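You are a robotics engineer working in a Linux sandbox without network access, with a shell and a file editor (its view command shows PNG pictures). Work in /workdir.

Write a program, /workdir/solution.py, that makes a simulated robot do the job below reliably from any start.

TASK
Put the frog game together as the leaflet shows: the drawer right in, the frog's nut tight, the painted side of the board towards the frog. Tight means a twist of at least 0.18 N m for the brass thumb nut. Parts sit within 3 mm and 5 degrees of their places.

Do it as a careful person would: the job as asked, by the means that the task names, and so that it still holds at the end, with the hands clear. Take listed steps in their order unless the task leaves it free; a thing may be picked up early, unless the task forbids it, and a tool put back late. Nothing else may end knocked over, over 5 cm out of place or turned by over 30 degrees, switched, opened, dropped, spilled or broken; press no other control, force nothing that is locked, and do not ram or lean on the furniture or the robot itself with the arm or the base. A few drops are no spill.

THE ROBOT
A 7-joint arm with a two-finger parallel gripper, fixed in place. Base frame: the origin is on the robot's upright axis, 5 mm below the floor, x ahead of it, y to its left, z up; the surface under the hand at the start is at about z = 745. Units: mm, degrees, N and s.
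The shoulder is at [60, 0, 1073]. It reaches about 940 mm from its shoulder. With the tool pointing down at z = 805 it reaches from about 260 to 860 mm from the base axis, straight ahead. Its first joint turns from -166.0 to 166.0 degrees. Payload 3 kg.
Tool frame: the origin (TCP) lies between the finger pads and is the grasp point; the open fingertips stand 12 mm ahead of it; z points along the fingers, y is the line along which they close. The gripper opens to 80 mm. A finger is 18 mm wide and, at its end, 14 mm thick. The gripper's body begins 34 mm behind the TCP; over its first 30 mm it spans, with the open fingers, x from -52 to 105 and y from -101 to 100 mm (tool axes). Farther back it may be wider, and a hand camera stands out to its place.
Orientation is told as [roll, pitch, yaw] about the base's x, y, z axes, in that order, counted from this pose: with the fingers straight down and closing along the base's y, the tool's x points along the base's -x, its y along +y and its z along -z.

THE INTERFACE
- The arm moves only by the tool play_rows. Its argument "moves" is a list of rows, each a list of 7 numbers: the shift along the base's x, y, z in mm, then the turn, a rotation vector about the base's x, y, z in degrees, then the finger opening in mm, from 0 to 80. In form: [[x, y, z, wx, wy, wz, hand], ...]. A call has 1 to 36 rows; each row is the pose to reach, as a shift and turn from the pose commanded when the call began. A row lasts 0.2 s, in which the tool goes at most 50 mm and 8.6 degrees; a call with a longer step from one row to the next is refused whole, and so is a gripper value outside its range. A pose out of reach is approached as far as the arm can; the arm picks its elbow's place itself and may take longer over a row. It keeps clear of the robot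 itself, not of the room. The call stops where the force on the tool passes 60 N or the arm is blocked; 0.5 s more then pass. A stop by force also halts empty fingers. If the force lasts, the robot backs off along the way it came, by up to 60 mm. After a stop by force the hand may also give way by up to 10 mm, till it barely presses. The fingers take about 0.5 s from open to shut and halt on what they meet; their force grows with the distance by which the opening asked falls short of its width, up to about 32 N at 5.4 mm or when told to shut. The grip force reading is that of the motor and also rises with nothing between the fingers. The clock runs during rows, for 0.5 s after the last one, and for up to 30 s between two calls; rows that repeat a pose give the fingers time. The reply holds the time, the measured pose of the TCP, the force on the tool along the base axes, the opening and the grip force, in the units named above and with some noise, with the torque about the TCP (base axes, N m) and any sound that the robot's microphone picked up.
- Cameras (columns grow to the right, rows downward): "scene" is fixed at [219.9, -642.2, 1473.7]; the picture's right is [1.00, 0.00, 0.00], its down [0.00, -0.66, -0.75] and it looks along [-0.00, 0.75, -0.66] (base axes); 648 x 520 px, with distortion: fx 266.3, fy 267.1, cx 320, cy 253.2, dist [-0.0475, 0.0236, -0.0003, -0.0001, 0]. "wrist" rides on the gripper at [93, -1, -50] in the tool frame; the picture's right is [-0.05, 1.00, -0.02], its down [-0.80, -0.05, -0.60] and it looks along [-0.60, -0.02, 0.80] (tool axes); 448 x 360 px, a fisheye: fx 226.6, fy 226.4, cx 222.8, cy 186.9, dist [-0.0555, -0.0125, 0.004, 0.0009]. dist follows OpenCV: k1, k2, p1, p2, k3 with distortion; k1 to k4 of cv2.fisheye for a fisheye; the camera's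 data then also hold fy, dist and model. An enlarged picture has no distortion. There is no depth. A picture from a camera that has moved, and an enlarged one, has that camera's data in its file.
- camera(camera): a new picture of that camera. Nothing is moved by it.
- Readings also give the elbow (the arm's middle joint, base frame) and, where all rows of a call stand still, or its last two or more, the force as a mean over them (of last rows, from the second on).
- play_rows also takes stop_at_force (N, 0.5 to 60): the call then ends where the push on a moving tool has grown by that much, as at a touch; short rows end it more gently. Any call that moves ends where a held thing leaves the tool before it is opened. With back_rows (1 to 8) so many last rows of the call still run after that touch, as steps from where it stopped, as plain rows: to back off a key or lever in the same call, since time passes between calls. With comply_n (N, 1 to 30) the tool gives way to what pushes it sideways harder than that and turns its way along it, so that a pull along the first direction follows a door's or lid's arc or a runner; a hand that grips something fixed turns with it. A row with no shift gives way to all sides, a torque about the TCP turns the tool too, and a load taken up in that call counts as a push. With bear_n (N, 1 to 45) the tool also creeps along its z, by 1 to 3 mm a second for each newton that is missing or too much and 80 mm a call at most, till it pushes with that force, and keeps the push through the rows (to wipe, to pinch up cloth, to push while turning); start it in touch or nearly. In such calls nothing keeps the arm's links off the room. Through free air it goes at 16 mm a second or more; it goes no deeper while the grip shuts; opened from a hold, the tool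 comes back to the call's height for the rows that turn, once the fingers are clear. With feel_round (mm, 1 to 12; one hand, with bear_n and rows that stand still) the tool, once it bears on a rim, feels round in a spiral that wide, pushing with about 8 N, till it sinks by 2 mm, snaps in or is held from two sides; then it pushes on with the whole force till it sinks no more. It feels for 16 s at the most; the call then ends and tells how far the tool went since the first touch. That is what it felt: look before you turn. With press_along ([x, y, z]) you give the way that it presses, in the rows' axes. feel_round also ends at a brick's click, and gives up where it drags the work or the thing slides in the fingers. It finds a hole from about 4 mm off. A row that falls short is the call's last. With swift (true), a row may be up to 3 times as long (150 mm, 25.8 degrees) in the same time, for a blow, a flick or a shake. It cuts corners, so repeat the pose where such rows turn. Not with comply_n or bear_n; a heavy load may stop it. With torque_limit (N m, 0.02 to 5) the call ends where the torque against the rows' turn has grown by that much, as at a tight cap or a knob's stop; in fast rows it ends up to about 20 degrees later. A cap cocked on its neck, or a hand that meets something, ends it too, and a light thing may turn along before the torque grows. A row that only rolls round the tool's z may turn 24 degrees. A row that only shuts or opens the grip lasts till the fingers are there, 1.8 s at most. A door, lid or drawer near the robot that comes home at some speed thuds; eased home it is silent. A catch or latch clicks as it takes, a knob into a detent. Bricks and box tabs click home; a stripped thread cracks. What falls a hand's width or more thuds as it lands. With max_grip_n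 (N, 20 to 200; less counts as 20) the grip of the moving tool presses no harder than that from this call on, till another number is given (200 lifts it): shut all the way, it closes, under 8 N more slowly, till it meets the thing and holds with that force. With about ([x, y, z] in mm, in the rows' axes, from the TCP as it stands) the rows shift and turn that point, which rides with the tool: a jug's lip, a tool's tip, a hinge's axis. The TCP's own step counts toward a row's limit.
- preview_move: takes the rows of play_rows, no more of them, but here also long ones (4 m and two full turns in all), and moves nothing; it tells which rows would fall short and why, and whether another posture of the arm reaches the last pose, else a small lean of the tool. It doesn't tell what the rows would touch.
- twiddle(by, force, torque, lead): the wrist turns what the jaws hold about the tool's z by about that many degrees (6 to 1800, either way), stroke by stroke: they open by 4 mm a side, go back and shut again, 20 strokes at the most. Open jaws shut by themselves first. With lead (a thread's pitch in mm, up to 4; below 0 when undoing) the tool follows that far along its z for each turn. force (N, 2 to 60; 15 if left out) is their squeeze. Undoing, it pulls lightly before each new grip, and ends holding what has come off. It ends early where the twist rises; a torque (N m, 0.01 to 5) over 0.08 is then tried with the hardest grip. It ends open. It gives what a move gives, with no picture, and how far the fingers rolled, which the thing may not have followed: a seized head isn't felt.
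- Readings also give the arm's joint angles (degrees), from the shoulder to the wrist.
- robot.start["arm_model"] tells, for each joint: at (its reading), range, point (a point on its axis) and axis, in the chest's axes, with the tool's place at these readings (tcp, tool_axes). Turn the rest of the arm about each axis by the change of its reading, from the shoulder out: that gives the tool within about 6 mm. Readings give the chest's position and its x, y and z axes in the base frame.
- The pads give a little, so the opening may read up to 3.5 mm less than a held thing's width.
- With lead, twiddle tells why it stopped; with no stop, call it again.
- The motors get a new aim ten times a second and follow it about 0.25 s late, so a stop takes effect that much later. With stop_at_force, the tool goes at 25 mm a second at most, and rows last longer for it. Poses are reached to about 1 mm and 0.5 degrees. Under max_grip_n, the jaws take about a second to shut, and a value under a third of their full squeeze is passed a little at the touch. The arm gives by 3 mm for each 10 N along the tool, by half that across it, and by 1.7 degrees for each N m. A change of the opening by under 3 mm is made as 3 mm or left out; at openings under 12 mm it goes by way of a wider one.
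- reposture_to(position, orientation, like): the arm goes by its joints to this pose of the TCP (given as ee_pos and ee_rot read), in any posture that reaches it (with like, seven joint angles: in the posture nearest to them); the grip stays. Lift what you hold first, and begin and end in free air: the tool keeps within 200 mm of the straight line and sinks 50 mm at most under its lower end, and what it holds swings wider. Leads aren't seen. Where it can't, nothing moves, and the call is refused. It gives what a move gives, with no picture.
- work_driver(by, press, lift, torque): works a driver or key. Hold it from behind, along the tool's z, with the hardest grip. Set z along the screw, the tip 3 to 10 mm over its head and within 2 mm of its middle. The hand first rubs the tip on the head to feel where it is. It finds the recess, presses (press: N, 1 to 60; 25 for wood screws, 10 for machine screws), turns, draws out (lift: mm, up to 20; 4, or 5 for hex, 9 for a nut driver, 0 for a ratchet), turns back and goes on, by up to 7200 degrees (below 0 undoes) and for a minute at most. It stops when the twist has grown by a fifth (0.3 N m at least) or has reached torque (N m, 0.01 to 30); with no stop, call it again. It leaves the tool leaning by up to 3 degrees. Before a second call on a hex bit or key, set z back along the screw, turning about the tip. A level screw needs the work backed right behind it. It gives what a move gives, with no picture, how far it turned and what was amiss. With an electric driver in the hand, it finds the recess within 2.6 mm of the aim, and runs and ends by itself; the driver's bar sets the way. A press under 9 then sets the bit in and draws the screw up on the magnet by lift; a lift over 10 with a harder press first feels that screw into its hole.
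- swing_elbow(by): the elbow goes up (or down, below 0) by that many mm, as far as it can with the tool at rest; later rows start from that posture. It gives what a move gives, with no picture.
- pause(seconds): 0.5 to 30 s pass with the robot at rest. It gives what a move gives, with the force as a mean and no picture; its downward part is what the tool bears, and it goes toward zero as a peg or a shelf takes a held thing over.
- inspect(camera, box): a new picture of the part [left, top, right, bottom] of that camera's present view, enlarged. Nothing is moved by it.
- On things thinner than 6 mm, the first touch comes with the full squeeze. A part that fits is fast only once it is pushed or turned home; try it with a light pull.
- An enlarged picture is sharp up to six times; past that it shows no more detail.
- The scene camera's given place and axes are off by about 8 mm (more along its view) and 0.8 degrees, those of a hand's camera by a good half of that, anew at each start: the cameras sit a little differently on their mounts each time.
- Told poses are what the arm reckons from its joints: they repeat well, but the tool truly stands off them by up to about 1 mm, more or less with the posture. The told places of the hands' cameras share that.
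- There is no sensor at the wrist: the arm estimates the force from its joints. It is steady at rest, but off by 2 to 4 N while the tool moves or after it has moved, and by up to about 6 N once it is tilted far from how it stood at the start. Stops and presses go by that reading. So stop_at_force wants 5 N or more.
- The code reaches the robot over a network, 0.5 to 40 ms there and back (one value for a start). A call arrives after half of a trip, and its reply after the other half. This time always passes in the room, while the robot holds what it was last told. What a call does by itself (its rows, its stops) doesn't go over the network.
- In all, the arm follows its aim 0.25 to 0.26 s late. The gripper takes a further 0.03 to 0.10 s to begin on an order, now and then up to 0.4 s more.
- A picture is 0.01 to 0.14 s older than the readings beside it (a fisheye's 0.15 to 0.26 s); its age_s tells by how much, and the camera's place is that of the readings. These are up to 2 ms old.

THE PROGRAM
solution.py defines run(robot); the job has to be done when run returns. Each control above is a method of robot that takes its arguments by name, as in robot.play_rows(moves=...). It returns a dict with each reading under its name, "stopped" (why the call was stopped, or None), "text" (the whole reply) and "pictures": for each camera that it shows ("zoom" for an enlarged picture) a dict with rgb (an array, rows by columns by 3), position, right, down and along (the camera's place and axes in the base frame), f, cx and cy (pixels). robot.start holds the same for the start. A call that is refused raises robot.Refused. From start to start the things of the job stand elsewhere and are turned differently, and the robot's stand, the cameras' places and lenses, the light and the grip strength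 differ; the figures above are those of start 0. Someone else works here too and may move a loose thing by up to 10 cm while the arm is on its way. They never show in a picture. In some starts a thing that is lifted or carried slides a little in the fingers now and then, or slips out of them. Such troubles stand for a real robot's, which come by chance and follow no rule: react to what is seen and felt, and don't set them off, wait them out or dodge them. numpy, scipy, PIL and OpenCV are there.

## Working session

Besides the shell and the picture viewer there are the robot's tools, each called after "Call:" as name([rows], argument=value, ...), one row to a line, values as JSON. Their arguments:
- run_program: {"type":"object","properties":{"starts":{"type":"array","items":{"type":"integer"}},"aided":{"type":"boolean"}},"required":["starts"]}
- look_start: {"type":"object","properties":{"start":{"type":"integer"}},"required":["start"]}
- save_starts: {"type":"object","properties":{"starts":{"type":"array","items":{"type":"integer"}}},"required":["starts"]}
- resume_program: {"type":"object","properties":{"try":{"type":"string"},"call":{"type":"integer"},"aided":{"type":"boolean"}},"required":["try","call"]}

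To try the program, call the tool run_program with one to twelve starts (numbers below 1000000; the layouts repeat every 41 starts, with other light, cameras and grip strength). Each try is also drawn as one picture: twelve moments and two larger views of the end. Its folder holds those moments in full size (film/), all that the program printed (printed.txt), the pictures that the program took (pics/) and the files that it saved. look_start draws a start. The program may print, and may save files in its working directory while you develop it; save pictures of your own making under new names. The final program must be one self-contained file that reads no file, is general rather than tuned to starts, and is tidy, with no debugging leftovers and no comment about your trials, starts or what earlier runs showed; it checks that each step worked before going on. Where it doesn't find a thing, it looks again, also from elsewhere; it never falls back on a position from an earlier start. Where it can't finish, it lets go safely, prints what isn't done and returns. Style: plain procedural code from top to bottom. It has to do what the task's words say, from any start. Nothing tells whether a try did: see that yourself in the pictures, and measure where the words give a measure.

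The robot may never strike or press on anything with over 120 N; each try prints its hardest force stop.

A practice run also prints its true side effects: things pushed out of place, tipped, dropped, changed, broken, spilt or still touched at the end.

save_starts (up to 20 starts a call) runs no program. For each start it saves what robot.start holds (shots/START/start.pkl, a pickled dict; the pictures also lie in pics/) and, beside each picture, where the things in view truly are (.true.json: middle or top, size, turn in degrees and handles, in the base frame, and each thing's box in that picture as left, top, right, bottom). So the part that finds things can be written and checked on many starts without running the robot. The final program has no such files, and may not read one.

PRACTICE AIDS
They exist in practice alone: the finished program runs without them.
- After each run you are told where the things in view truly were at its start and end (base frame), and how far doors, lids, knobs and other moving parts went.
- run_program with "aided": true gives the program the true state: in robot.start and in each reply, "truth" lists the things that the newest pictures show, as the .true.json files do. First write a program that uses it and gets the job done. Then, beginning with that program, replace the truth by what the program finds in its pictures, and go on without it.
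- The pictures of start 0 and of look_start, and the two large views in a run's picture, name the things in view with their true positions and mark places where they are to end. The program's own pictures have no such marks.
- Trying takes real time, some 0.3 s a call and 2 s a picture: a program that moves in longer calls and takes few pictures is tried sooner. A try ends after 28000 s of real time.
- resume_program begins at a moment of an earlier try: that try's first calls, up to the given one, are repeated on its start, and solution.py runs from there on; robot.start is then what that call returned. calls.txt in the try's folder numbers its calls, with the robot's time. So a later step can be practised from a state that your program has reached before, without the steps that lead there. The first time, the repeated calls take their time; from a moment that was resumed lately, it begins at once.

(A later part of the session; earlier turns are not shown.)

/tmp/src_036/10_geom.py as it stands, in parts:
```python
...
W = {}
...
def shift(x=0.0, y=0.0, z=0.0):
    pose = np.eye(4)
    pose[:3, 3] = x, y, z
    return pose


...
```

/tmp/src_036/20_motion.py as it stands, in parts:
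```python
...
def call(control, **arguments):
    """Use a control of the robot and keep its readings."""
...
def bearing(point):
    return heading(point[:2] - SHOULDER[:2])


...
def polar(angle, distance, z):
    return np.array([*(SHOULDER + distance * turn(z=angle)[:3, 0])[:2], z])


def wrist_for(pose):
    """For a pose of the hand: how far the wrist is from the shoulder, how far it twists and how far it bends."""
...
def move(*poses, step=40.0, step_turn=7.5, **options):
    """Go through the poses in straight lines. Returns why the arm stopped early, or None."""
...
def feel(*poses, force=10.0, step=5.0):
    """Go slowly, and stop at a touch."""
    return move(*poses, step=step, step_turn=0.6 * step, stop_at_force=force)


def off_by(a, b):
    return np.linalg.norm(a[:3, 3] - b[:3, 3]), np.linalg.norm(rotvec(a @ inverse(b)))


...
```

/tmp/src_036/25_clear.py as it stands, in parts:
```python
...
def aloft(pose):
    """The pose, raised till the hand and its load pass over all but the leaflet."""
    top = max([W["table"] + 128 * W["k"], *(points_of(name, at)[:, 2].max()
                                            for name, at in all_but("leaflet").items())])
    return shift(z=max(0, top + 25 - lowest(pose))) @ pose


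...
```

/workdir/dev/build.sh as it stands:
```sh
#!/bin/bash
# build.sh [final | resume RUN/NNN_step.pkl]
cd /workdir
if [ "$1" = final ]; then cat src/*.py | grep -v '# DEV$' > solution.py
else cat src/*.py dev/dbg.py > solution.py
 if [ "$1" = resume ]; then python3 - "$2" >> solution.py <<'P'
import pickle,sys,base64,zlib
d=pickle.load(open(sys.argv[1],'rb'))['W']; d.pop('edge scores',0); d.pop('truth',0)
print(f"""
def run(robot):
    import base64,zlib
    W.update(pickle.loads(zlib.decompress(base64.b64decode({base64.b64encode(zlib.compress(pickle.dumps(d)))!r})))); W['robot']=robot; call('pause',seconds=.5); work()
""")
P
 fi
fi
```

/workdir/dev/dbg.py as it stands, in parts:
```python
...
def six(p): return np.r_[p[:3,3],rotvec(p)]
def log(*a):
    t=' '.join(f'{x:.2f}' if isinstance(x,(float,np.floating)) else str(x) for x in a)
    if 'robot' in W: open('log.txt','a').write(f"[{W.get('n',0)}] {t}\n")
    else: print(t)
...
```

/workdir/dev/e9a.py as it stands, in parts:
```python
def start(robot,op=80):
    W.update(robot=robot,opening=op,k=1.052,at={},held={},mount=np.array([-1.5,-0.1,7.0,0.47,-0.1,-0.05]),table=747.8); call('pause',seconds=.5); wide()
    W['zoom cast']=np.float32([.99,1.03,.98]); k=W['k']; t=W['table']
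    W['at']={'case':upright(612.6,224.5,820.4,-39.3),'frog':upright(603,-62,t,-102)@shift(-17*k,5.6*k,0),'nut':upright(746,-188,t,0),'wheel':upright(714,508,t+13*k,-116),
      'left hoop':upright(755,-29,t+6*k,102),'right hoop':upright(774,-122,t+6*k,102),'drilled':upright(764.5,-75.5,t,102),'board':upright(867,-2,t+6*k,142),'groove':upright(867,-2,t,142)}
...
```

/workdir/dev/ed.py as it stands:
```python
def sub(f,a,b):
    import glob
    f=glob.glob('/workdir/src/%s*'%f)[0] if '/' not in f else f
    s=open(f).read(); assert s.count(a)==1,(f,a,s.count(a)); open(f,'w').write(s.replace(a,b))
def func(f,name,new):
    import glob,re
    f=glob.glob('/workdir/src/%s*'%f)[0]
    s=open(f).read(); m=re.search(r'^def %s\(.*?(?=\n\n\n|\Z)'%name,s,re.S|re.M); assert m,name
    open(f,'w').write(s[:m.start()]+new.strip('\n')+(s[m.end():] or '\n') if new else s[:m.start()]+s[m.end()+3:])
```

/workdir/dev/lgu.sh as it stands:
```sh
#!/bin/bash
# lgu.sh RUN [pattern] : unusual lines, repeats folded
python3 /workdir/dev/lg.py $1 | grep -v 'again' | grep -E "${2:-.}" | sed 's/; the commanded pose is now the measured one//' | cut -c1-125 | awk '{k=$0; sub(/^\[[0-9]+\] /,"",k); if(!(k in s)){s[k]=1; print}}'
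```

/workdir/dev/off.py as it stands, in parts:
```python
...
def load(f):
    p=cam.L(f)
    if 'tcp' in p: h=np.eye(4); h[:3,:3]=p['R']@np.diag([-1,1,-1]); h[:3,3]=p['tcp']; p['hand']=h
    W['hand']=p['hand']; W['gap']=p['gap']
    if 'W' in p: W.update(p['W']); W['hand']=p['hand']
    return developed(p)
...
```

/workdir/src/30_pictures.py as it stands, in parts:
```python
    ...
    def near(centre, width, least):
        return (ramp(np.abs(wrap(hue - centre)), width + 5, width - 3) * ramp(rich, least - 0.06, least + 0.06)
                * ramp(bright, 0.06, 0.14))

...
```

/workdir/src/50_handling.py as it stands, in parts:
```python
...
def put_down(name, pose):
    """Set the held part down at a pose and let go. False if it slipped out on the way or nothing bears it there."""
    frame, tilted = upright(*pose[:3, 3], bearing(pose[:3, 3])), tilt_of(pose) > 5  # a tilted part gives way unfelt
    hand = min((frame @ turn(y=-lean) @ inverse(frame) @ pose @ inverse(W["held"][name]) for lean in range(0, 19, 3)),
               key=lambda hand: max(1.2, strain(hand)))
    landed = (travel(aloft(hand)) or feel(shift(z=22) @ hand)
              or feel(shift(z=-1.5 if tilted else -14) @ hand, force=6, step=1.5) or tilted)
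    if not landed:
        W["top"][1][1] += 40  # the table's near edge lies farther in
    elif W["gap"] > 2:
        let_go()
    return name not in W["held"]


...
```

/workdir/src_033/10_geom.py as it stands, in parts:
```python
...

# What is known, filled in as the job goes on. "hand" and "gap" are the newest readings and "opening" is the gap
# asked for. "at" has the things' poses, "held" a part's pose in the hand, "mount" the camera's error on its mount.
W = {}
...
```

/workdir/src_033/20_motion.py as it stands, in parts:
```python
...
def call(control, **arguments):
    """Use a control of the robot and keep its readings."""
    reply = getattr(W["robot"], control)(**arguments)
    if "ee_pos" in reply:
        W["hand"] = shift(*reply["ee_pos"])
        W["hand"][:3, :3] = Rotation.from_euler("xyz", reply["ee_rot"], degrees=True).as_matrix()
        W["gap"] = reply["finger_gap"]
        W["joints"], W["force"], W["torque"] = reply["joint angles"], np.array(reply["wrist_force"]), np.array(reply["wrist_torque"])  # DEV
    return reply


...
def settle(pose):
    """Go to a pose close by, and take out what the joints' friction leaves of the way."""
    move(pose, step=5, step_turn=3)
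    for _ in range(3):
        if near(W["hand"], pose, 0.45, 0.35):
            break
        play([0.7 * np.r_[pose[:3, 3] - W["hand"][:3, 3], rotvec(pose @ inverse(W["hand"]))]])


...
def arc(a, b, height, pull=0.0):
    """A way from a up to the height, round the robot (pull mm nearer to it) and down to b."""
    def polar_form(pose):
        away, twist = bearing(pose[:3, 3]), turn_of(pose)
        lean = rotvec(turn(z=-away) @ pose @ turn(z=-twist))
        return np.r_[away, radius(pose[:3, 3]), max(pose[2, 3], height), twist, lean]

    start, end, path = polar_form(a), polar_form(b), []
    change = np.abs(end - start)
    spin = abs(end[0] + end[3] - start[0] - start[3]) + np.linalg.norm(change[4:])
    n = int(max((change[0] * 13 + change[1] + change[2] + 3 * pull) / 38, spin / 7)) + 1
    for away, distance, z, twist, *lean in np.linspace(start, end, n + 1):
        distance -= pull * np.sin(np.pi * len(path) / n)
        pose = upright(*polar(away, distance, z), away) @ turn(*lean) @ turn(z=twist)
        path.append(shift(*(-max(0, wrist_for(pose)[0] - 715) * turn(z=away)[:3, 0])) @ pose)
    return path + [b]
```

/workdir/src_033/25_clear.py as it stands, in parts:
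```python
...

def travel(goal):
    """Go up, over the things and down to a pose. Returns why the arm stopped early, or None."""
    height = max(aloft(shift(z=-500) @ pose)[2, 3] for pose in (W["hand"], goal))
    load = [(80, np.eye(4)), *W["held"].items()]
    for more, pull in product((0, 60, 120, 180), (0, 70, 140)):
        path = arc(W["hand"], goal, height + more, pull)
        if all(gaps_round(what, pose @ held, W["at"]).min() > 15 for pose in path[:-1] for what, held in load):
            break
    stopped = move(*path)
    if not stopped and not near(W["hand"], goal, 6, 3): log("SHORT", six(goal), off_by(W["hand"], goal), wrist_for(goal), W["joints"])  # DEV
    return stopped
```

Call:
run_program(starts=[96,97,98,99,100,101,102,103,104,105,106,107])

```text
start 96: the program ran to its end; ended at 890 s after 425 calls; force stops 0; side effects: none; picture: runs/041_start96/film.png
truly, at the start (base frame, mm): frog game case middle [488.0, 432.0, 797.0], turned -47.0 degrees; scoring drawer middle [129.0, 497.0, 758.0], turned -63.0 degrees; green frog middle [476.0, 197.0, 765.0], turned 122.0 degrees; paddle wheel middle [374.0, 300.0, 748.0], turned 31.0 degrees; painted back board middle [751.0, 308.0, 804.0], turned 155.0 degrees; brass hoop middle [629.0, 242.0, 775.0], turned 145.0 degrees; brass hoop middle [707.0, 187.0, 775.0], turned 145.0 degrees; brass thumb nut middle [583.0, 34.0, 741.0], turned -146.0 degrees
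truly, at the end (base frame, mm): frog game case middle [345.0, 535.0, 797.0], turned -63.0 degrees; scoring drawer middle [333.0, 527.0, 767.0], turned -63.0 degrees; green frog middle [368.0, 527.0, 839.0], turned -63.0 degrees; paddle wheel middle [302.0, 512.0, 837.0], turned -63.0 degrees; painted back board middle [409.0, 568.0, 872.0], turned -63.0 degrees; brass hoop middle [342.0, 437.0, 830.0], turned -62.0 degrees; brass hoop middle [263.0, 589.0, 830.0], turned -63.0 degrees; brass thumb nut middle [395.0, 486.0, 819.0], turned -51.0 degrees; leaflet middle [603.0, 639.0, 860.0], turned -38.0 degrees

start 97: the program ran to its end; ended at 898 s after 428 calls; force stops 0; side effects: none; picture: runs/041_start97/film.png
truly, at the start (base frame, mm): frog game case middle [572.0, 230.0, 796.0], turned -87.0 degrees; scoring drawer middle [293.0, 459.0, 759.0], turned -11.0 degrees; green frog middle [524.0, -46.0, 766.0], turned -119.0 degrees; paddle wheel middle [513.0, 547.0, 750.0], turned 37.0 degrees; painted back board middle [772.0, -19.0, 802.0], turned 100.0 degrees; brass hoop middle [658.0, -23.0, 775.0], turned 120.0 degrees; brass hoop middle [703.0, -100.0, 775.0], turned 120.0 degrees; brass thumb nut middle [642.0, -120.0, 744.0], turned 6.0 degrees; drilled block middle [680.0, -61.0, 746.0], turned -60.0 degrees; grooved block middle [772.0, -19.0, 750.0], turned -80.0 degrees
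truly, at the end (base frame, mm): frog game case middle [572.0, 232.0, 796.0], turned -85.0 degrees; scoring drawer middle [558.0, 230.0, 768.0], turned -85.0 degrees; green frog middle [588.0, 217.0, 834.0], turned -85.0 degrees; paddle wheel middle [527.0, 227.0, 833.0], turned -85.0 degrees; painted back board middle [637.0, 237.0, 864.0], turned -85.0 degrees; brass hoop middle [534.0, 149.0, 826.0], turned 96.0 degrees; brass hoop middle [518.0, 306.0, 826.0], turned 95.0 degrees; brass thumb nut middle [596.0, 172.0, 816.0], turned 134.0 degrees; leaflet middle [796.0, 343.0, 873.0], turned -58.0 degrees; drilled block middle [680.0, -61.0, 746.0], turned -60.0 degrees; grooved block middle [772.0, -19.0, 750.0], turned -81.0 degrees

start 98: the program ran to its end; ended at 1524 s after 743 calls; force stops 0; side effects: none; picture: runs/041_start98/film.png
truly, at the start (base frame, mm): frog game case middle [558.0, -220.0, 812.0], turned 107.0 degrees; scoring drawer middle [627.0, 111.0, 772.0], turned -106.0 degrees; green frog middle [512.0, -440.0, 780.0], turned 39.0 degrees; paddle wheel middle [851.0, 54.0, 762.0], turned -85.0 degrees; painted back board middle [690.0, -593.0, 819.0], turned 78.0 degrees; brass hoop middle [601.0, -482.0, 789.0], turned 95.0 degrees; brass hoop middle [609.0, -579.0, 789.0], turned 95.0 degrees; brass thumb nut middle [472.0, -597.0, 756.0], turned 118.0 degrees
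truly, at the end (base frame, mm): frog game case middle [572.0, -279.0, 812.0], turned 154.0 degrees; scoring drawer middle [578.0, -265.0, 782.0], turned 154.0 degrees; green frog middle [549.0, -286.0, 854.0], turned 154.0 degrees; paddle wheel middle [593.0, -236.0, 852.0], turned -26.0 degrees; painted back board middle [541.0, -343.0, 886.0], turned 154.0 degrees; brass hoop middle [516.0, -198.0, 845.0], turned 155.0 degrees; brass hoop middle [670.0, -273.0, 845.0], turned 154.0 degrees; brass thumb nut middle [503.0, -269.0, 834.0], turned -4.0 degrees; leaflet middle [938.0, -273.0, 892.0], turned -106.0 degrees; drilled block middle [605.0, -530.0, 758.0], turned -85.0 degrees; grooved block middle [689.0, -593.0, 762.0], turned -103.0 degrees

start 99: the program ran to its end; ended at 1005 s after 471 calls; force stops 0; side effects: none; picture: runs/041_start99/film.png
truly, at the start (base frame, mm): frog game case middle [546.0, 375.0, 797.0], turned -27.0 degrees; scoring drawer middle [304.0, 538.0, 758.0], turned -139.0 degrees; green frog middle [605.0, 65.0, 766.0], turned 167.0 degrees; paddle wheel middle [407.0, 266.0, 749.0], turned -76.0 degrees; painted back board middle [796.0, 173.0, 803.0], turned 159.0 degrees; brass hoop middle [511.0, 117.0, 775.0], turned -88.0 degrees; brass hoop middle [507.0, 210.0, 775.0], turned -88.0 degrees; brass thumb nut middle [739.0, -2.0, 743.0], turned -128.0 degrees; drilled block middle [509.0, 163.0, 745.0], turned 92.0 degrees
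truly, at the end (base frame, mm): frog game case middle [517.0, 426.0, 797.0], turned -65.0 degrees; scoring drawer middle [505.0, 420.0, 768.0], turned -65.0 degrees; green frog middle [539.0, 417.0, 837.0], turned -65.0 degrees; paddle wheel middle [475.0, 406.0, 835.0], turned 115.0 degrees; painted back board middle [580.0, 455.0, 868.0], turned -65.0 degrees; brass hoop middle [441.0, 481.0, 829.0], turned 114.0 degrees; brass hoop middle [510.0, 331.0, 829.0], turned 114.0 degrees; brass thumb nut middle [563.0, 376.0, 818.0], turned -161.0 degrees; leaflet middle [661.0, 603.0, 877.0], turned -43.0 degrees; drilled block middle [509.0, 163.0, 745.0], turned 92.0 degrees

start 100: the program ran to its end; ended at 1034 s after 487 calls; force stops 0; side effects: none; picture: runs/041_start100/film.png
truly, at the start (base frame, mm): frog game case middle [518.0, 407.0, 804.0], turned -30.0 degrees; scoring drawer middle [237.0, 628.0, 767.0], turned 58.0 degrees; green frog middle [639.0, 156.0, 774.0], turned 130.0 degrees; paddle wheel middle [260.0, 447.0, 758.0], turned -5.0 degrees; painted back board middle [750.0, 278.0, 810.0], turned 146.0 degrees; brass hoop middle [488.0, 149.0, 783.0], turned 122.0 degrees; brass hoop middle [535.0, 74.0, 783.0], turned 122.0 degrees; brass thumb nut middle [675.0, 21.0, 752.0], turned 96.0 degrees; drilled block middle [511.0, 111.0, 754.0], turned -58.0 degrees
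truly, at the end (base frame, mm): frog game case middle [522.0, 479.0, 804.0], turned -80.0 degrees; scoring drawer middle [509.0, 477.0, 776.0], turned -80.0 degrees; green frog middle [540.0, 466.0, 842.0], turned -80.0 degrees; paddle wheel middle [479.0, 471.0, 840.0], turned -80.0 degrees; painted back board middle [587.0, 490.0, 872.0], turned -80.0 degrees; brass hoop middle [492.0, 394.0, 834.0], turned 99.0 degrees; brass hoop middle [465.0, 550.0, 834.0], turned -80.0 degrees; brass thumb nut middle [552.0, 423.0, 824.0], turned -42.0 degrees; leaflet middle [657.0, 659.0, 869.0], turned -50.0 degrees; grooved block middle [750.0, 278.0, 758.0], turned -33.0 degrees; drilled block middle [511.0, 111.0, 754.0], turned -58.0 degrees

start 101: the program ran to its end; ended at 789 s after 392 calls; force stops 0; side effects: none; picture: runs/041_start101/film.png
truly, at the start (base frame, mm): frog game case middle [387.0, 347.0, 806.0], turned -122.0 degrees; scoring drawer middle [81.0, 620.0, 770.0], turned -130.0 degrees; green frog middle [493.0, 165.0, 777.0], turned 144.0 degrees; paddle wheel middle [359.0, 632.0, 760.0], turned 29.0 degrees; painted back board middle [695.0, 402.0, 813.0], turned 5.0 degrees; brass hoop middle [584.0, 295.0, 786.0], turned 174.0 degrees; brass hoop middle [673.0, 285.0, 786.0], turned 174.0 degrees; brass thumb nut middle [620.0, 46.0, 755.0], turned 90.0 degrees
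truly, at the end (base frame, mm): frog game case middle [392.0, 344.0, 806.0], turned -123.0 degrees; scoring drawer middle [381.0, 352.0, 779.0], turned -124.0 degrees; green frog middle [396.0, 322.0, 845.0], turned -123.0 degrees; paddle wheel middle [356.0, 369.0, 843.0], turned 57.0 degrees; painted back board middle [447.0, 307.0, 875.0], turned -123.0 degrees; brass hoop middle [312.0, 303.0, 837.0], turned -123.0 degrees; brass hoop middle [399.0, 434.0, 837.0], turned -123.0 degrees; brass thumb nut middle [375.0, 282.0, 827.0], turned -22.0 degrees; drilled block middle [631.0, 290.0, 757.0], turned -6.0 degrees; leaflet middle [512.0, 714.0, 881.0], turned -30.0 degrees; grooved block middle [683.0, 402.0, 761.0], turned 4.0 degrees

start 102: the program ran to its end; ended at 1181 s after 588 calls; force stops 0; side effects: none; picture: runs/041_start102/film.png
truly, at the start (base frame, mm): frog game case middle [503.0, 381.0, 803.0], turned -139.0 degrees; scoring drawer middle [267.0, 533.0, 763.0], turned 149.0 degrees; green frog middle [559.0, 174.0, 771.0], turned -105.0 degrees; paddle wheel middle [467.0, 544.0, 754.0], turned 61.0 degrees; painted back board middle [824.0, 221.0, 810.0], turned 138.0 degrees; brass hoop middle [705.0, 201.0, 781.0], turned 136.0 degrees; brass hoop middle [773.0, 134.0, 781.0], turned 136.0 degrees; brass thumb nut middle [645.0, 46.0, 747.0], turned 14.0 degrees
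truly, at the end (base frame, mm): frog game case middle [505.0, 377.0, 803.0], turned -139.0 degrees; scoring drawer middle [495.0, 388.0, 773.0], turned -139.0 degrees; green frog middle [503.0, 353.0, 845.0], turned -139.0 degrees; paddle wheel middle [474.0, 414.0, 843.0], turned -139.0 degrees; painted back board middle [552.0, 323.0, 878.0], turned -139.0 degrees; brass hoop middle [409.0, 358.0, 836.0], turned -139.0 degrees; brass hoop middle [538.0, 470.0, 836.0], turned -139.0 degrees; brass thumb nut middle [469.0, 318.0, 825.0], turned 21.0 degrees; leaflet middle [736.0, 585.0, 876.0], turned -44.0 degrees

start 103: the program ran to its end; ended at 924 s after 439 calls; force stops 0; side effects: none; picture: runs/041_start103/film.png
truly, at the start (base frame, mm): frog game case middle [468.0, 303.0, 795.0], turned 59.0 degrees; scoring drawer middle [259.0, 607.0, 760.0], turned -152.0 degrees; green frog middle [546.0, 81.0, 767.0], turned 88.0 degrees; paddle wheel middle [399.0, 522.0, 752.0], turned 62.0 degrees; painted back board middle [799.0, 209.0, 801.0], turned 168.0 degrees; brass hoop middle [686.0, 166.0, 775.0], turned 159.0 degrees; brass hoop middle [764.0, 136.0, 775.0], turned 159.0 degrees; brass thumb nut middle [687.0, 28.0, 746.0], turned -52.0 degrees
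truly, at the end (base frame, mm): frog game case middle [394.0, 369.0, 795.0], turned 23.0 degrees; scoring drawer middle [399.0, 357.0, 769.0], turned 23.0 degrees; green frog middle [403.0, 388.0, 831.0], turned 23.0 degrees; paddle wheel middle [412.0, 330.0, 830.0], turned 24.0 degrees; painted back board middle [371.0, 427.0, 860.0], turned 23.0 degrees; brass hoop middle [480.0, 360.0, 824.0], turned -156.0 degrees; brass hoop middle [343.0, 301.0, 824.0], turned -157.0 degrees; brass thumb nut middle [440.0, 409.0, 814.0], turned -37.0 degrees; leaflet middle [707.0, 561.0, 879.0], turned -37.0 degrees; drilled block middle [725.0, 151.0, 748.0], turned -21.0 degrees

start 104: the program ran to its end; ended at 1082 s after 530 calls; force stops 0; side effects: none; picture: runs/041_start104/film.png
truly, at the start (base frame, mm): frog game case middle [445.0, 256.0, 800.0], turned 19.0 degrees; scoring drawer middle [206.0, 471.0, 762.0], turned 127.0 degrees; green frog middle [521.0, 17.0, 769.0], turned 46.0 degrees; paddle wheel middle [449.0, 524.0, 752.0], turned -24.0 degrees; painted back board middle [764.0, 157.0, 807.0], turned 158.0 degrees; brass hoop middle [597.0, 135.0, 779.0], turned 118.0 degrees; brass hoop middle [641.0, 54.0, 779.0], turned 118.0 degrees; brass thumb nut middle [647.0, -66.0, 746.0], turned -114.0 degrees; drilled block middle [619.0, 95.0, 748.0], turned -62.0 degrees
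truly, at the end (base frame, mm): frog game case middle [474.0, 357.0, 800.0], turned -22.0 degrees; scoring drawer middle [468.0, 344.0, 771.0], turned -22.0 degrees; green frog middle [496.0, 365.0, 840.0], turned -22.0 degrees; paddle wheel middle [457.0, 313.0, 839.0], turned 158.0 degrees; painted back board middle [499.0, 421.0, 872.0], turned -22.0 degrees; brass hoop middle [533.0, 283.0, 832.0], turned 158.0 degrees; brass hoop middle [380.0, 345.0, 832.0], turned -22.0 degrees; brass thumb nut middle [541.0, 352.0, 821.0], turned -160.0 degrees; drilled block middle [619.0, 95.0, 748.0], turned -62.0 degrees; leaflet middle [694.0, 514.0, 876.0], turned -54.0 degrees; grooved block middle [764.0, 157.0, 753.0], turned -22.0 degrees

start 105: the program ran to its end; ended at 1129 s after 523 calls; force stops 0; side effects: none; picture: runs/041_start105/film.png
truly, at the start (base frame, mm): frog game case middle [467.0, 403.0, 807.0], turned -132.0 degrees; scoring drawer middle [211.0, 590.0, 767.0], turned 22.0 degrees; green frog middle [556.0, 178.0, 774.0], turned 98.0 degrees; paddle wheel middle [367.0, 726.0, 757.0], turned -95.0 degrees; painted back board middle [717.0, 290.0, 814.0], turned 141.0 degrees; brass hoop middle [648.0, 232.0, 784.0], turned 139.0 degrees; brass hoop middle [721.0, 168.0, 784.0], turned 139.0 degrees; brass thumb nut middle [740.0, 75.0, 750.0], turned 59.0 degrees; drilled block middle [685.0, 200.0, 752.0], turned -41.0 degrees
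truly, at the end (base frame, mm): frog game case middle [439.0, 462.0, 807.0], turned -129.0 degrees; scoring drawer middle [428.0, 472.0, 776.0], turned -129.0 degrees; green frog middle [441.0, 437.0, 849.0], turned -129.0 degrees; paddle wheel middle [402.0, 493.0, 847.0], turned 51.0 degrees; painted back board middle [495.0, 415.0, 882.0], turned -129.0 degrees; brass hoop middle [347.0, 425.0, 840.0], turned -129.0 degrees; brass hoop middle [456.0, 560.0, 840.0], turned -129.0 degrees; brass thumb nut middle [414.0, 396.0, 829.0], turned -176.0 degrees; leaflet middle [637.0, 646.0, 879.0], turned -44.0 degrees

start 106: the program ran to its end; ended at 981 s after 472 calls; force stops 0; side effects: none; picture: runs/041_start106/film.png
truly, at the start (base frame, mm): frog game case middle [209.0, 445.0, 802.0], turned -33.0 degrees; scoring drawer middle [39.0, 660.0, 767.0], turned -72.0 degrees; green frog middle [542.0, 383.0, 774.0], turned 152.0 degrees; paddle wheel middle [300.0, 560.0, 758.0], turned 8.0 degrees; painted back board middle [619.0, 515.0, 808.0], turned 120.0 degrees; brass hoop middle [377.0, 282.0, 782.0], turned -98.0 degrees; brass hoop middle [388.0, 366.0, 782.0], turned -98.0 degrees; brass thumb nut middle [519.0, 248.0, 753.0], turned -34.0 degrees; drilled block middle [382.0, 324.0, 755.0], turned 82.0 degrees; leaflet middle [339.0, 795.0, 887.0], turned -34.0 degrees
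truly, at the end (base frame, mm): frog game case middle [222.0, 467.0, 802.0], turned -54.0 degrees; scoring drawer middle [212.0, 459.0, 776.0], turned -54.0 degrees; green frog middle [242.0, 463.0, 839.0], turned -54.0 degrees; paddle wheel middle [188.0, 442.0, 837.0], turned 126.0 degrees; painted back board middle [273.0, 504.0, 867.0], turned -54.0 degrees; brass hoop middle [143.0, 502.0, 831.0], turned -54.0 degrees; brass hoop middle [232.0, 382.0, 831.0], turned 126.0 degrees; brass thumb nut middle [271.0, 431.0, 821.0], turned -59.0 degrees; drilled block middle [382.0, 323.0, 755.0], turned 82.0 degrees; leaflet middle [339.0, 795.0, 887.0], turned -34.0 degrees

start 107: the program ran to its end; ended at 376 s after 237 calls; force stops 0; side effects: none; picture: runs/041_start107/film.png
truly, at the start (base frame, mm): frog game case middle [619.0, 367.0, 805.0], turned -150.0 degrees; scoring drawer middle [349.0, 542.0, 767.0], turned 167.0 degrees; green frog middle [625.0, 86.0, 774.0], turned 150.0 degrees; paddle wheel middle [591.0, 509.0, 757.0], turned 167.0 degrees; painted back board middle [844.0, 225.0, 812.0], turned 134.0 degrees; brass hoop middle [703.0, 218.0, 783.0], turned 135.0 degrees; brass hoop middle [769.0, 154.0, 783.0], turned 135.0 degrees; brass thumb nut middle [723.0, -31.0, 751.0], turned 61.0 degrees
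truly, at the end (base frame, mm): frog game case middle [516.0, 300.0, 805.0], turned -41.0 degrees; scoring drawer middle [507.0, 290.0, 776.0], turned -41.0 degrees; green frog middle [624.0, 87.0, 774.0], turned 150.0 degrees; paddle wheel middle [591.0, 509.0, 757.0], turned 167.0 degrees; painted back board middle [844.0, 225.0, 812.0], turned 134.0 degrees; brass hoop middle [703.0, 218.0, 783.0], turned 135.0 degrees; brass hoop middle [769.0, 154.0, 783.0], turned 135.0 degrees; brass thumb nut middle [723.0, -31.0, 751.0], turned 61.0 degrees; drilled block middle [736.0, 186.0, 753.0], turned -45.0 degrees; grooved block middle [844.0, 225.0, 757.0], turned -46.0 degrees
The robot refused a call: row 1 steps farther than a row can; nothing moved
Not fitted: frog, nut, wheel, first hoop, second hoop, board
```

```bash
cd /workdir && tail -12 runs/041_start107/log.txt | cut -c1-330; tail -12 runs/041_start107/calls.txt | tr '\n' ';'; dev/lgu.sh 041_start107; dev/lgu.sh '041_start*' 'AMISS|left the|lowered|blocked|SHORT|BAD|==' | cut -c1-100
```

```text
[204] 204_look_frog [ 0.12 -0.15 -0.    0.    0.   -0.28] 0.85
[211] grip frog 39.20 39.93 [ 0.79 -2.06  0.19  0.73  0.1   0.04] 
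[214] SHORT [ 521.11  307.53  939.29  -40.93  -18.71 -125.64] (np.float64(273.8798362885326), np.float64(169.7758783446799)) (np.float64(606.761518850298), np.float64(190.49730306271476), np.float64(92.02911391045099)) [-47.1, 68.0, 68.1, 98.5, 127.2, -32.4, -208.4]
[216] 216_held_frog [-0.03  0.19  0.05  0.09 -0.19 -0.25] 0.64
[218] 218_look_case [-1.81 -0.28  0.81  0.   -0.01  0.39] 0.75
[220] SHORT [ 519.34  308.63  939.27  -40.65  -18.53 -125.12] (np.float64(261.9192452927047), np.float64(170.3693596884993)) (np.float64(605.2162566008091), np.float64(190.88322161528498), np.float64(91.67646941261961)) [-48.0, 64.1, 69.2, 100.0, 130.5, -32.7, -208.8]
[223] 223_held_frog [ 0.01 -0.04  0.05  0.04 -0.26  0.1 ] 0.79
[225] 225_look_case [ 1.75 -0.55  0.1   0.01  0.   -0.18] 0.85
[228] SHORT [645.44  86.15 939.22  18.57 -32.36  58.32] (np.float64(45.73777463797194), np.float64(3.21896241361015)) (np.float64(467.0574690286221), np.float64(107.20446017221079), np.float64(33.258625017117964)) [-49.9, 58.3, 72.2, 103.1, 133.4, -33.1, -207.8]
[230] play_rows stopped in row 23: the force on the tool changed by as much as was asked; the commanded pose now lies on the r [] [643.9  86.9 783.5] [-0.3 -0.3  1.9] gap 39.20 j 65.50 -209.40
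[233] SHORT [642.3   88.   932.58  17.68 -32.66  57.94] (np.float64(98.18632055338861), np.float64(0.861216478404784)) (np.float64(463.4966825160905), np.float64(108.92790588203343), np.float64(31.389165460779566)) [-47.2, 66.2, 68.1, 98.7, 128.7, -32.6, -208.6]
[236] SHORT [639.8   89.2  933.59  17.08 -33.42  57.1 ] (np.float64(75.8853489872509), np.float64(0.09999999999998944)) (np.float64(459.820720630198), np.float64(110.09274281834206), np.float64(30.08921740096335)) [-47.8, 63.3, 69.0, 99.4, 131.5, -33.2, -208.7]
225 356.2 s inspect;226 357.2 s play_rows;227 358.1 s play_rows;228 358.9 s play_rows;229 363.1 s play_rows;230 368.2 s play_rows;231 369.9 s play_rows;232 372.0 s play_rows;233 373.0 s play_rows;234 374.1 s play_rows;235 375.6 s play_rows;236 376.4 s play_rows;== 041_start107
[52] [2.4 7.6 -3.2 -0.0 -0.2 -0.05] 1.02 741.93 0.40 0.04 0.83 0.73 0.83 0.71 0.87
[52] room 52.82 11.82 1789.48
[52] slide 23 180.00
[68] room 11.35 11.35 11.35
[98] stance [10.9 -10.9 89.51] 5.84 10.13
[105] SHORT [474.7 240.5 913.6 -10.8 23.5 48.7] ((52.2307443478296), (37.5795693387989)) ((487.60510398866694), (12.490357108
[107] 107_look_case [0.6 4.3 0.2 0. 0. -0.26] 0.97
[109] sits drawer 0.78 2.06 0.01 False
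[110] SHORT [643.0 85.3 910.1 0. -0. 59.8] ((223.34680357525414), (15.307928210549527)) ((503.19716276763864), (51.5607992860
[112] 112_look_frog [-2.6 -2.6 -0. 0. -0. 0.92] 0.61
[119] blocked frog [0.0 151.7 92.7 -3.8 -10.6 -7.1] [-4.4, 27.4, 28.1, 113.1, 163.0, -32.5, -200.6]
[119] AMISS frog
[122] SHORT [512.8 160.6 914.7 2.2 -11.5 53.7] ((23.36696516084056), (0.7004715585125856)) ((357.1876612035587), (42.14230628
[123] SHORT [669.5 75.9 1144.9 -5.9 18.5 34.9] ((306.9304428174934), (36.73580459775992)) ((659.8535777663133), (25.507045366
[126] SHORT [536.6 387.4 1144.9 -11.2 16.9 66.6] ((332.6222390214352), (34.2376037659554)) ((659.8535777663133), (25.50704536
[129] SHORT [258.9 581.1 1144.9 -16.6 14.1 98.2] ((543.6381658583717), (54.55892124362391)) ((659.8535777663133), (25.5070453
[132] SHORT [243.3 693.0 1144.9 17.6 13.3 -104.6] ((637.9401331747022), (161.38982312509884)) ((613.9887532993869), (178.8584
[135] SHORT [582.6 490.5 1144.9 23. 8.8 -136.1] ((402.87343297368574), (164.72392158955492)) ((613.988753299387), (178.858408
[138] SHORT [763.2 139.0 1144.9 28.2 2.5 -167.4] ((333.72152406086894), (130.7066219744355)) ((613.9887532993869), (178.85840
[141] SHORT [645.9 86.3 911.8 6.3 -10.8 60.2] ((151.8344923575459), (7.267155859811236)) ((482.7175285768439), (67.4567008065
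[148] blocked frog [19.5 94.9 88.4 -5.7 -1.9 0.2] [-13.8, 33.4, 34.2, 106.4, 157.8, -32.8, -209.4]
[151] SHORT [562.7 132.9 917.9 2.1 -16.6 60.0] ((22.99148114914743), (0.8963372768378666)) ((385.2013936563645), (59.62592563
[152] SHORT [600.7 -59.2 1144.9 5.4 18.6 -32.4] ((310.3697510878038), (99.05478314467253)) ((598.9537212191407), (-22.9370166
[155] SHORT [550. 236.2 1144.9 0.1 19.1 -0.7] ((255.55092316063536), (70.6285507745847)) ((598.9537212191406), (-22.937016608
[158] SHORT [350.3 460.0 1144.9 -5.2 18.7 30.9] ((448.5840903497008), (46.68617532321538)) ((598.9537212191406), (-22.9370166
[161] SHORT [435.6 538.1 1144.9 24.8 6.9 -146.9] ((470.7106186781103), (148.4974545349001)) ((565.5024719804572), (149.337791
[164] SHORT [663.7 257.3 1144.9 -29.8 0.1 176.7] ((267.3144573551224), (115.33240701599794)) ((565.5024719804572), (149.33779
[167] SHORT [708.3 -101.7 1144.9 -24.5 7.2 145.5] ((357.4830663400649), (85.09548489254772)) ((565.5024719804572), (149.33779
[170] SHORT [645.7 86.3 912.9 12.6 -21.7 59.5] ((94.08642620107385), (13.411151978508716)) ((471.4208213382457), (89.34799755
[177] blocked frog [21.4 29.4 47.1 -3.9 1.1 1.7] [-31.2, 50.4, 50.7, 98.5, 142.2, -32.3, -209.9]
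[180] SHORT [618.9 102.2 917.4 7.7 -23.1 60.7] ((54.16602446788829), (0.8408186698041749)) ((433.64050160639164), (85.0640169
[181] SHORT [633.3 1.6 1144.9 -0.2 19.1 1.2] ((290.92446929986096), (73.21002219700549)) ((632.0397206695873), (0.99291722234
[184] SHORT [545.3 305.2 1144.9 -5.5 18.6 32.9] ((338.41341758616045), (51.48935921924041)) ((632.039720669587), (0.992917222
[187] SHORT [309.8 516.0 1144.9 -10.9 17.0 64.6] ((570.7938563916545), (43.94085092169812)) ((632.039720669587), (0.992917222
[190] SHORT [336.9 628.5 1144.9 19.1 12.2 -113.4] ((640.2980304715852), (176.7228190168389)) ((586.4669730487848), (178.78668
[193] SHORT [627.9 386.3 1144.9 24.4 7.3 -144.9] ((367.3926124681069), (153.46088825565204)) ((586.4669730487849), (178.78668
[196] SHORT [746.3 26.6 1144.9 29.7 0.3 -176.2] ((275.3494211708139), (124.21320922911238)) ((586.4669730487847), (178.786683
[199] SHORT [645.4 86.3 933.3 18.9 -32.5 58.3] ((41.66634773255092), (13.828070239717814)) ((467.94428191290973), (108.574409
[214] SHORT [521.1 307.5 939.2 -40.9 -18.7 -125.6] ((273.8798362885326), (169.7758783446799)) ((606.761518850298), (190.49730
[220] SHORT [519.3 308.6 939.2 -40.6 -18.5 -125.1] ((261.9192452927047), (170.3693596884993)) ((605.2162566008091), (190.8832
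[228] SHORT [645.4 86.1 939.2 18.5 -32.3 58.3] ((45.73777463797194), (3.21896241361015)) ((467.0574690286221), (107.204460172
[230] play_rows row 23: TOUCH [643.9 86.9 783.5] [-0.3 -0.3 1.9] gap 39.20 j 65.50 -209.40
[233] SHORT [642.3 88. 932.5 17.6 -32.6 57.9] ((98.18632055338861), (0.861216478404784)) ((463.4966825160905), (108.927905882
[236] SHORT [639.8 89.2 933.5 17.0 -33.4 57.1] ((75.8853489872509), (0.09999999999998944)) ((459.820720630198), (110.09274281
== 041_start100
[75] AMISS drawer
== 041_start101
== 041_start102
[170] play_rows row 16: the held thing left the tool ['heard: thud'] [517.6 273. 921.2] [-2.1 -0.6 -
[170] AMISS nut
[214] play_rows row 7: the held thing left the tool [] [538.5 243.9 785.] [-0.7 2.9 -0.4] gap 0.00 j
[447] lowered first hoop (0, 0) [-0.5 -1.4 0.2 0.3 0.0 1.25]
[455] AMISS first hoop
== 041_start103
== 041_start104
== 041_start105
[157] play_rows row 4: the held thing left the tool [] [568.1 161.3 919.1] [-0.3 2. 1.6] gap 0.00 j 
[157] AMISS frog
[200] play_rows row 7: the held thing left the tool [] [615.4 151.3 803.3] [0. 2. 0.4] gap 0.00 j 1.
[442] lowered first hoop (0, 0) [0.6 -4.2 0.2 -0.1 0.2 1.07]
== 041_start106
[63] play_rows row 7: the held thing left the tool [] [300.2 563.2 790.4] [1.2 -0.7 -1.3] gap 0.00 j
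[102] play_rows row 22: the held thing left the tool [] [351.5 549.2 799.1] [0.9 -1. -0.4] gap 0.00 
== 041_start107
[105] SHORT [474.7 240.5 913.6 -10.8 23.5 48.7] ((52.2307443478296), (37.5795693387989)) ((487.60510
[110] SHORT [643.0 85.3 910.1 0. -0. 59.8] ((223.34680357525414), (15.307928210549527)) ((503.197162
[119] blocked frog [0.0 151.7 92.7 -3.8 -10.6 -7.1] [-4.4, 27.4, 28.1, 113.1, 163.0, -32.5, -200.6]
[122] SHORT [512.8 160.6 914.7 2.2 -11.5 53.7] ((23.36696516084056), (0.7004715585125856)) ((357.187
[123] SHORT [669.5 75.9 1144.9 -5.9 18.5 34.9] ((306.9304428174934), (36.73580459775992)) ((659.8535
[126] SHORT [536.6 387.4 1144.9 -11.2 16.9 66.6] ((332.6222390214352), (34.2376037659554)) ((659.853
[129] SHORT [258.9 581.1 1144.9 -16.6 14.1 98.2] ((543.6381658583717), (54.55892124362391)) ((659.85
[132] SHORT [243.3 693.0 1144.9 17.6 13.3 -104.6] ((637.9401331747022), (161.38982312509884)) ((613.
[135] SHORT [582.6 490.5 1144.9 23. 8.8 -136.1] ((402.87343297368574), (164.72392158955492)) ((613.9
[138] SHORT [763.2 139.0 1144.9 28.2 2.5 -167.4] ((333.72152406086894), (130.7066219744355)) ((613.9
[141] SHORT [645.9 86.3 911.8 6.3 -10.8 60.2] ((151.8344923575459), (7.267155859811236)) ((482.71752
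[148] blocked frog [19.5 94.9 88.4 -5.7 -1.9 0.2] [-13.8, 33.4, 34.2, 106.4, 157.8, -32.8, -209.4]
[151] SHORT [562.7 132.9 917.9 2.1 -16.6 60.0] ((22.99148114914743), (0.8963372768378666)) ((385.201
[152] SHORT [600.7 -59.2 1144.9 5.4 18.6 -32.4] ((310.3697510878038), (99.05478314467253)) ((598.953
[155] SHORT [550. 236.2 1144.9 0.1 19.1 -0.7] ((255.55092316063536), (70.6285507745847)) ((598.95372
[158] SHORT [350.3 460.0 1144.9 -5.2 18.7 30.9] ((448.5840903497008), (46.68617532321538)) ((598.953
[161] SHORT [435.6 538.1 1144.9 24.8 6.9 -146.9] ((470.7106186781103), (148.4974545349001)) ((565.50
[164] SHORT [663.7 257.3 1144.9 -29.8 0.1 176.7] ((267.3144573551224), (115.33240701599794)) ((565.5
[167] SHORT [708.3 -101.7 1144.9 -24.5 7.2 145.5] ((357.4830663400649), (85.09548489254772)) ((565.5
[170] SHORT [645.7 86.3 912.9 12.6 -21.7 59.5] ((94.08642620107385), (13.411151978508716)) ((471.420
[177] blocked frog [21.4 29.4 47.1 -3.9 1.1 1.7] [-31.2, 50.4, 50.7, 98.5, 142.2, -32.3, -209.9]
[180] SHORT [618.9 102.2 917.4 7.7 -23.1 60.7] ((54.16602446788829), (0.8408186698041749)) ((433.640
[181] SHORT [633.3 1.6 1144.9 -0.2 19.1 1.2] ((290.92446929986096), (73.21002219700549)) ((632.03972
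[184] SHORT [545.3 305.2 1144.9 -5.5 18.6 32.9] ((338.41341758616045), (51.48935921924041)) ((632.03
[187] SHORT [309.8 516.0 1144.9 -10.9 17.0 64.6] ((570.7938563916545), (43.94085092169812)) ((632.03
[190] SHORT [336.9 628.5 1144.9 19.1 12.2 -113.4] ((640.2980304715852), (176.7228190168389)) ((586.4
[193] SHORT [627.9 386.3 1144.9 24.4 7.3 -144.9] ((367.3926124681069), (153.46088825565204)) ((586.4
[196] SHORT [746.3 26.6 1144.9 29.7 0.3 -176.2] ((275.3494211708139), (124.21320922911238)) ((586.46
[199] SHORT [645.4 86.3 933.3 18.9 -32.5 58.3] ((41.66634773255092), (13.828070239717814)) ((467.944
[214] SHORT [521.1 307.5 939.2 -40.9 -18.7 -125.6] ((273.8798362885326), (169.7758783446799)) ((606.
[220] SHORT [519.3 308.6 939.2 -40.6 -18.5 -125.1] ((261.9192452927047), (170.3693596884993)) ((605.
[228] SHORT [645.4 86.1 939.2 18.5 -32.3 58.3] ((45.73777463797194), (3.21896241361015)) ((467.05746
[233] SHORT [642.3 88. 932.5 17.6 -32.6 57.9] ((98.18632055338861), (0.861216478404784)) ((463.49668
[236] SHORT [639.8 89.2 933.5 17.0 -33.4 57.1] ((75.8853489872509), (0.09999999999998944)) ((459.820
== 041_start96
== 041_start97
[382] lowered second hoop (0, 0) [1.7 0.7 -0.5 -0.5 0.1 2.63]
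== 041_start98
[626] lowered wheel (0, 0) [0.2 2.3 -0.7 0.1 0.0 0.23]
[730] lowered board (0, 0) [-1.8 -0.3 2.2 0.1 0.7 0.11]
== 041_start99
[359] lowered wheel (0, 0) [-0.1 -1.7 -0.5 -0.2 -0.0 0.35]
```

```bash
cd /workdir && grep -E '^\[(9[0-9]|10[0-9]|110)\]' runs/041_start107/log.txt | sed 's/np.float64//g; s/the force on the tool changed.*\[\]//' | sed -E 's/([0-9]\.[0-9])[0-9]+/\1/g' | cut -c1-200; python3 - <<'E'
import pickle,glob
s=pickle.load(open(sorted(glob.glob('shots/*/start.pkl'))[0],'rb'))
m=s['arm_model']; print([(j['at'],j['range']) for j in m['joints']] if 'joints' in m else m)
for f in sorted(glob.glob('shots/*/start.pkl'))[:41:8]:
    s=pickle.load(open(f,'rb')); print(s['joint angles'],s['ee_pos'],s['ee_rot'])
E
grep SHORT runs/0[2-4]*/log.txt | grep -v 041_start107 | sed 's/np.float64//g' | sed -E 's/([0-9])\.[0-9]*/\1/g; s/ +/ /g' | cut -c6-170
```

```text
[90] 090_held_drawer [ 0.1  0.0  0.0  0.0 -0.0  0.  ] 0.8
[93] drawer 0 0 [ 0.1 -0.3   0.1 -0.2  -0.    0.  ]
[98] 098_look_case [-0.1 -0.0  0.4 -0.    0.    0.0] 0.8
[98] stance [ 10.9 -10.9  89.5] 5.8 10.1
[101] 101_look_case [-0.2   0.5 -0.2 -0.    0.    0.  ] 0.7
[103] pushed -3.0 [-3.  -2.1 -0.5]
[105] SHORT [474.7 240.5 913.6 -10.8  23.5  48.7] ((52.2), (37.5)) ((487.6), (12.4), (68.0)) [-21.2, 20.8, 56.5, 125.8, 154.1, -32.7, -177.1]
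[107] 107_look_case [ 0.6  4.3  0.2  0.    0.   -0.2] 0.9
[109] sits drawer 0.7 2.0 0.0 False
[109] plan frog 7.5 (array([  0.  , -13.3,  41.9,   0.  ,   0.  , -90.  ]), (0.0))
[110] SHORT [643.0  85.3 910.1   0.    -0.    59.8] ((223.3), (15.3)) ((503.1), (51.5), (42.5)) [-10.3, 18.7, 41.4, 122.2, 163.6, -32.7, -189.2]
{'at': [10.55, -15.75, 0.01, 142.73, -0.07, 52.95, 10.64], 'range': [[-164.0, 164.0], [-99.0, 99.0], [-164.0, 164.0], [6.0, 174.0], [-164.0, 164.0], [-33.0, 179.0], [-209.0, 119.0]], 'point': [[60.0, 0.0, 0.0], [60.0, 0.0, 0.0], [-24.3, -15.7, 304.1], [53.7, -1.2, 326.5], [404.1, 64.1, 161.4], [404.1, 64.1, 161.4], [490.7, 80.2, 54.5]], 'axis': [[0.0, 0.0, 1.0], [-0.183, 0.9831, 0.0], [-0.2668, -0.0497, 0.9625], [-0.1832, 0.9831, 0.0], [0.7853, 0.1463, -0.6016], [-0.1839, 0.983, -0.001], [0.0012, -0.0007, -1.0]], 'slides': [False, False, False, False, False, False, False], 'tcp': [490.8, 80.2, -45.5], 'tool_axes': [[-1.0, 0.0008, -0.0012], [0.0008, 1.0, -0.0007], [0.0012, -0.0007, -1.0]]}
[10.5, -15.7, 0.0, 142.7, -0.1, 53.0, 10.6] [490.8, 79.9, 1027.4] [0.0, -0.1, -0.1]
[-9.3, -23.9, -17.3, 141.0, -7.9, 62.1, -21.4] [430.0, -196.3, 1080.1] [-0.1, -0.1, -0.1]
[72.3, -19.0, -10.3, 130.1, -3.5, 68.5, 63.6] [280.3, 395.7, 1128.5] [0.2, 0.0, 0.2]
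[70.6, 0.6, 0.9, 123.7, 0.0, 55.7, 71.4] [231.0, 509.3, 1032.8] [0.0, 0.0, 0.0]
[75.7, -22.8, 5.8, 137.8, 2.5, 64.9, 80.0] [118.5, 421.2, 1100.6] [0.0, 0.0, 0.0]
[58.4, -4.7, 0.1, 120.2, 0.0, 64.5, 58.6] [334.6, 449.2, 1096.8] [0.0, 0.0, 0.0]
028_start47/log.txt:[437] SHORT [ 895 200 1008 -5 -8 -61 ] ((90), (0)) ((775), (-77), (86)) [18, 59, -10, 27, 0, 91, 75]
028_start47/log.txt:[445] SHORT [ 843 188 1034 -4 -8 -61 ] ((7), (2e-15)) ((726), (-77), (88)) [19, 60, -12, 30, 1, 86, 75]
037_start88/log.txt:[518] SHORT [ 878 196 1006 0 -17 -62] ((20), (0)) ((724), (-80), (76)) [17, 65, -6, 26, -5, 77, 78]
```

```bash
cd /workdir && python3 - <<'E'
exec(open('dev/ed.py').read())
sub('20','''        W["gap"] = reply["finger_gap"]
''','''        W["gap"], W["joints"] = reply["finger_gap"], reply["joint angles"]
''')
sub('10','''# What is known, filled in as the job goes on. "hand" and "gap" are the newest readings and "opening" is the gap
# asked for. "at" has the things' poses, "held" a part's pose in the hand, "mount" the camera's error on its mount.''',
'''# What is known, filled in as the job goes on. "hand", "gap" and "joints" are the newest readings, "opening" is the gap
# asked for. "at" has the things' poses, "held" a part's pose in the hand, "mount" the camera's error on its mount.''')
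sub('20','''        if near(W["hand"], pose, 0.45, 0.35):''','''        if near(W["hand"], pose, 0.45, 0.35) or not near(W["hand"], pose, 10, 5):''')
sub('25','''    if not stopped and not near(W["hand"], goal, 6, 3): log("SHORT", six(goal), off_by(W["hand"], goal), wrist_for(goal), W["joints"])  # DEV
    return stopped
''','''    if not stopped and not near(W["hand"], goal, 6, 3): log("SHORT", np.array(off_by(W["hand"], goal)), W["joints"])  # DEV
    if not stopped and not near(W["hand"], goal, 6, 3) and abs(W["joints"][4]) > 90:
        stopped = unflip_wrist() or move(*way_to(goal))
    return stopped or (None if near(W["hand"], goal, 100, 10) else "out of reach")
''')
sub('25','''def travel(goal):
    """Go up, over the things and down to a pose. Returns why the arm stopped early, or None."""
''','''def way_to(goal):
    """The way up, over the things and down to a pose."""
''')
sub('25','''            break
    stopped = move(*path)
''','''            break
    return path


def unflip_wrist():
    """A nearly straight wrist may flip over, which bars most moves. Go by the joints to an easy posture, high up."""
    move(shift(z=100) @ aloft(W["hand"]))
    away = float(bearing(W["hand"][:3, 3]))
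    return call("reposture_to", position=polar(away, 450, W["table"] + 400).tolist(), orientation=[0, 0, away],
                like=[away, -10, 0, 120, 0, 70, 0])["stopped"]


def travel(goal):
    """Go over the things to a pose. Returns why the arm stopped early, or None."""
    stopped = move(*way_to(goal))
''')
sub('50','''    landed = (travel(aloft(hand)) or feel(shift(z=22) @ hand)
              or feel(shift(z=-1.5 if tilted else -14) @ hand, force=6, step=1.5) or tilted)
''','''    if travel(aloft(hand)) and W["gap"] < 2:
        return False
    landed = feel(shift(z=22) @ hand) or feel(shift(z=-1.5 if tilted else -14) @ hand, force=6, step=1.5) or tilted
''')
E
ls runs/041_start107/1[01]*.pkl; dev/build.sh resume runs/041_start107/109_step_frog.pkl
```

```text
runs/041_start107/101_look_case.pkl
runs/041_start107/107_look_case.pkl
runs/041_start107/109_sits_drawer.pkl
runs/041_start107/109_step_frog.pkl
runs/041_start107/112_look_frog.pkl
runs/041_start107/116_look_frog.pkl
```

Call:
resume_program(try="041_start107", call=104)

```text
start 107: the program ran to its end; ended at 1600 s after 666 calls; force stops 0; side effects: none; picture: runs/042_start107/film.png
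truly, at the start (base frame, mm): frog game case middle [619.0, 367.0, 805.0], turned -150.0 degrees; scoring drawer middle [349.0, 542.0, 767.0], turned 167.0 degrees; green frog middle [625.0, 86.0, 774.0], turned 150.0 degrees; paddle wheel middle [591.0, 509.0, 757.0], turned 167.0 degrees; painted back board middle [844.0, 225.0, 812.0], turned 134.0 degrees; brass hoop middle [703.0, 218.0, 783.0], turned 135.0 degrees; brass hoop middle [769.0, 154.0, 783.0], turned 135.0 degrees; brass thumb nut middle [723.0, -31.0, 751.0], turned 61.0 degrees
truly, at the end (base frame, mm): frog game case middle [514.0, 306.0, 805.0], turned -40.0 degrees; scoring drawer middle [505.0, 296.0, 776.0], turned -40.0 degrees; green frog middle [538.0, 308.0, 845.0], turned -40.0 degrees; paddle wheel middle [485.0, 271.0, 843.0], turned 140.0 degrees; painted back board middle [558.0, 359.0, 876.0], turned -40.0 degrees; brass hoop middle [547.0, 218.0, 836.0], turned 140.0 degrees; brass hoop middle [422.0, 323.0, 836.0], turned 140.0 degrees; brass thumb nut middle [576.0, 281.0, 826.0], turned 149.0 degrees; drilled block middle [736.0, 186.0, 753.0], turned -45.0 degrees; grooved block middle [845.0, 226.0, 757.0], turned -46.0 degrees
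```

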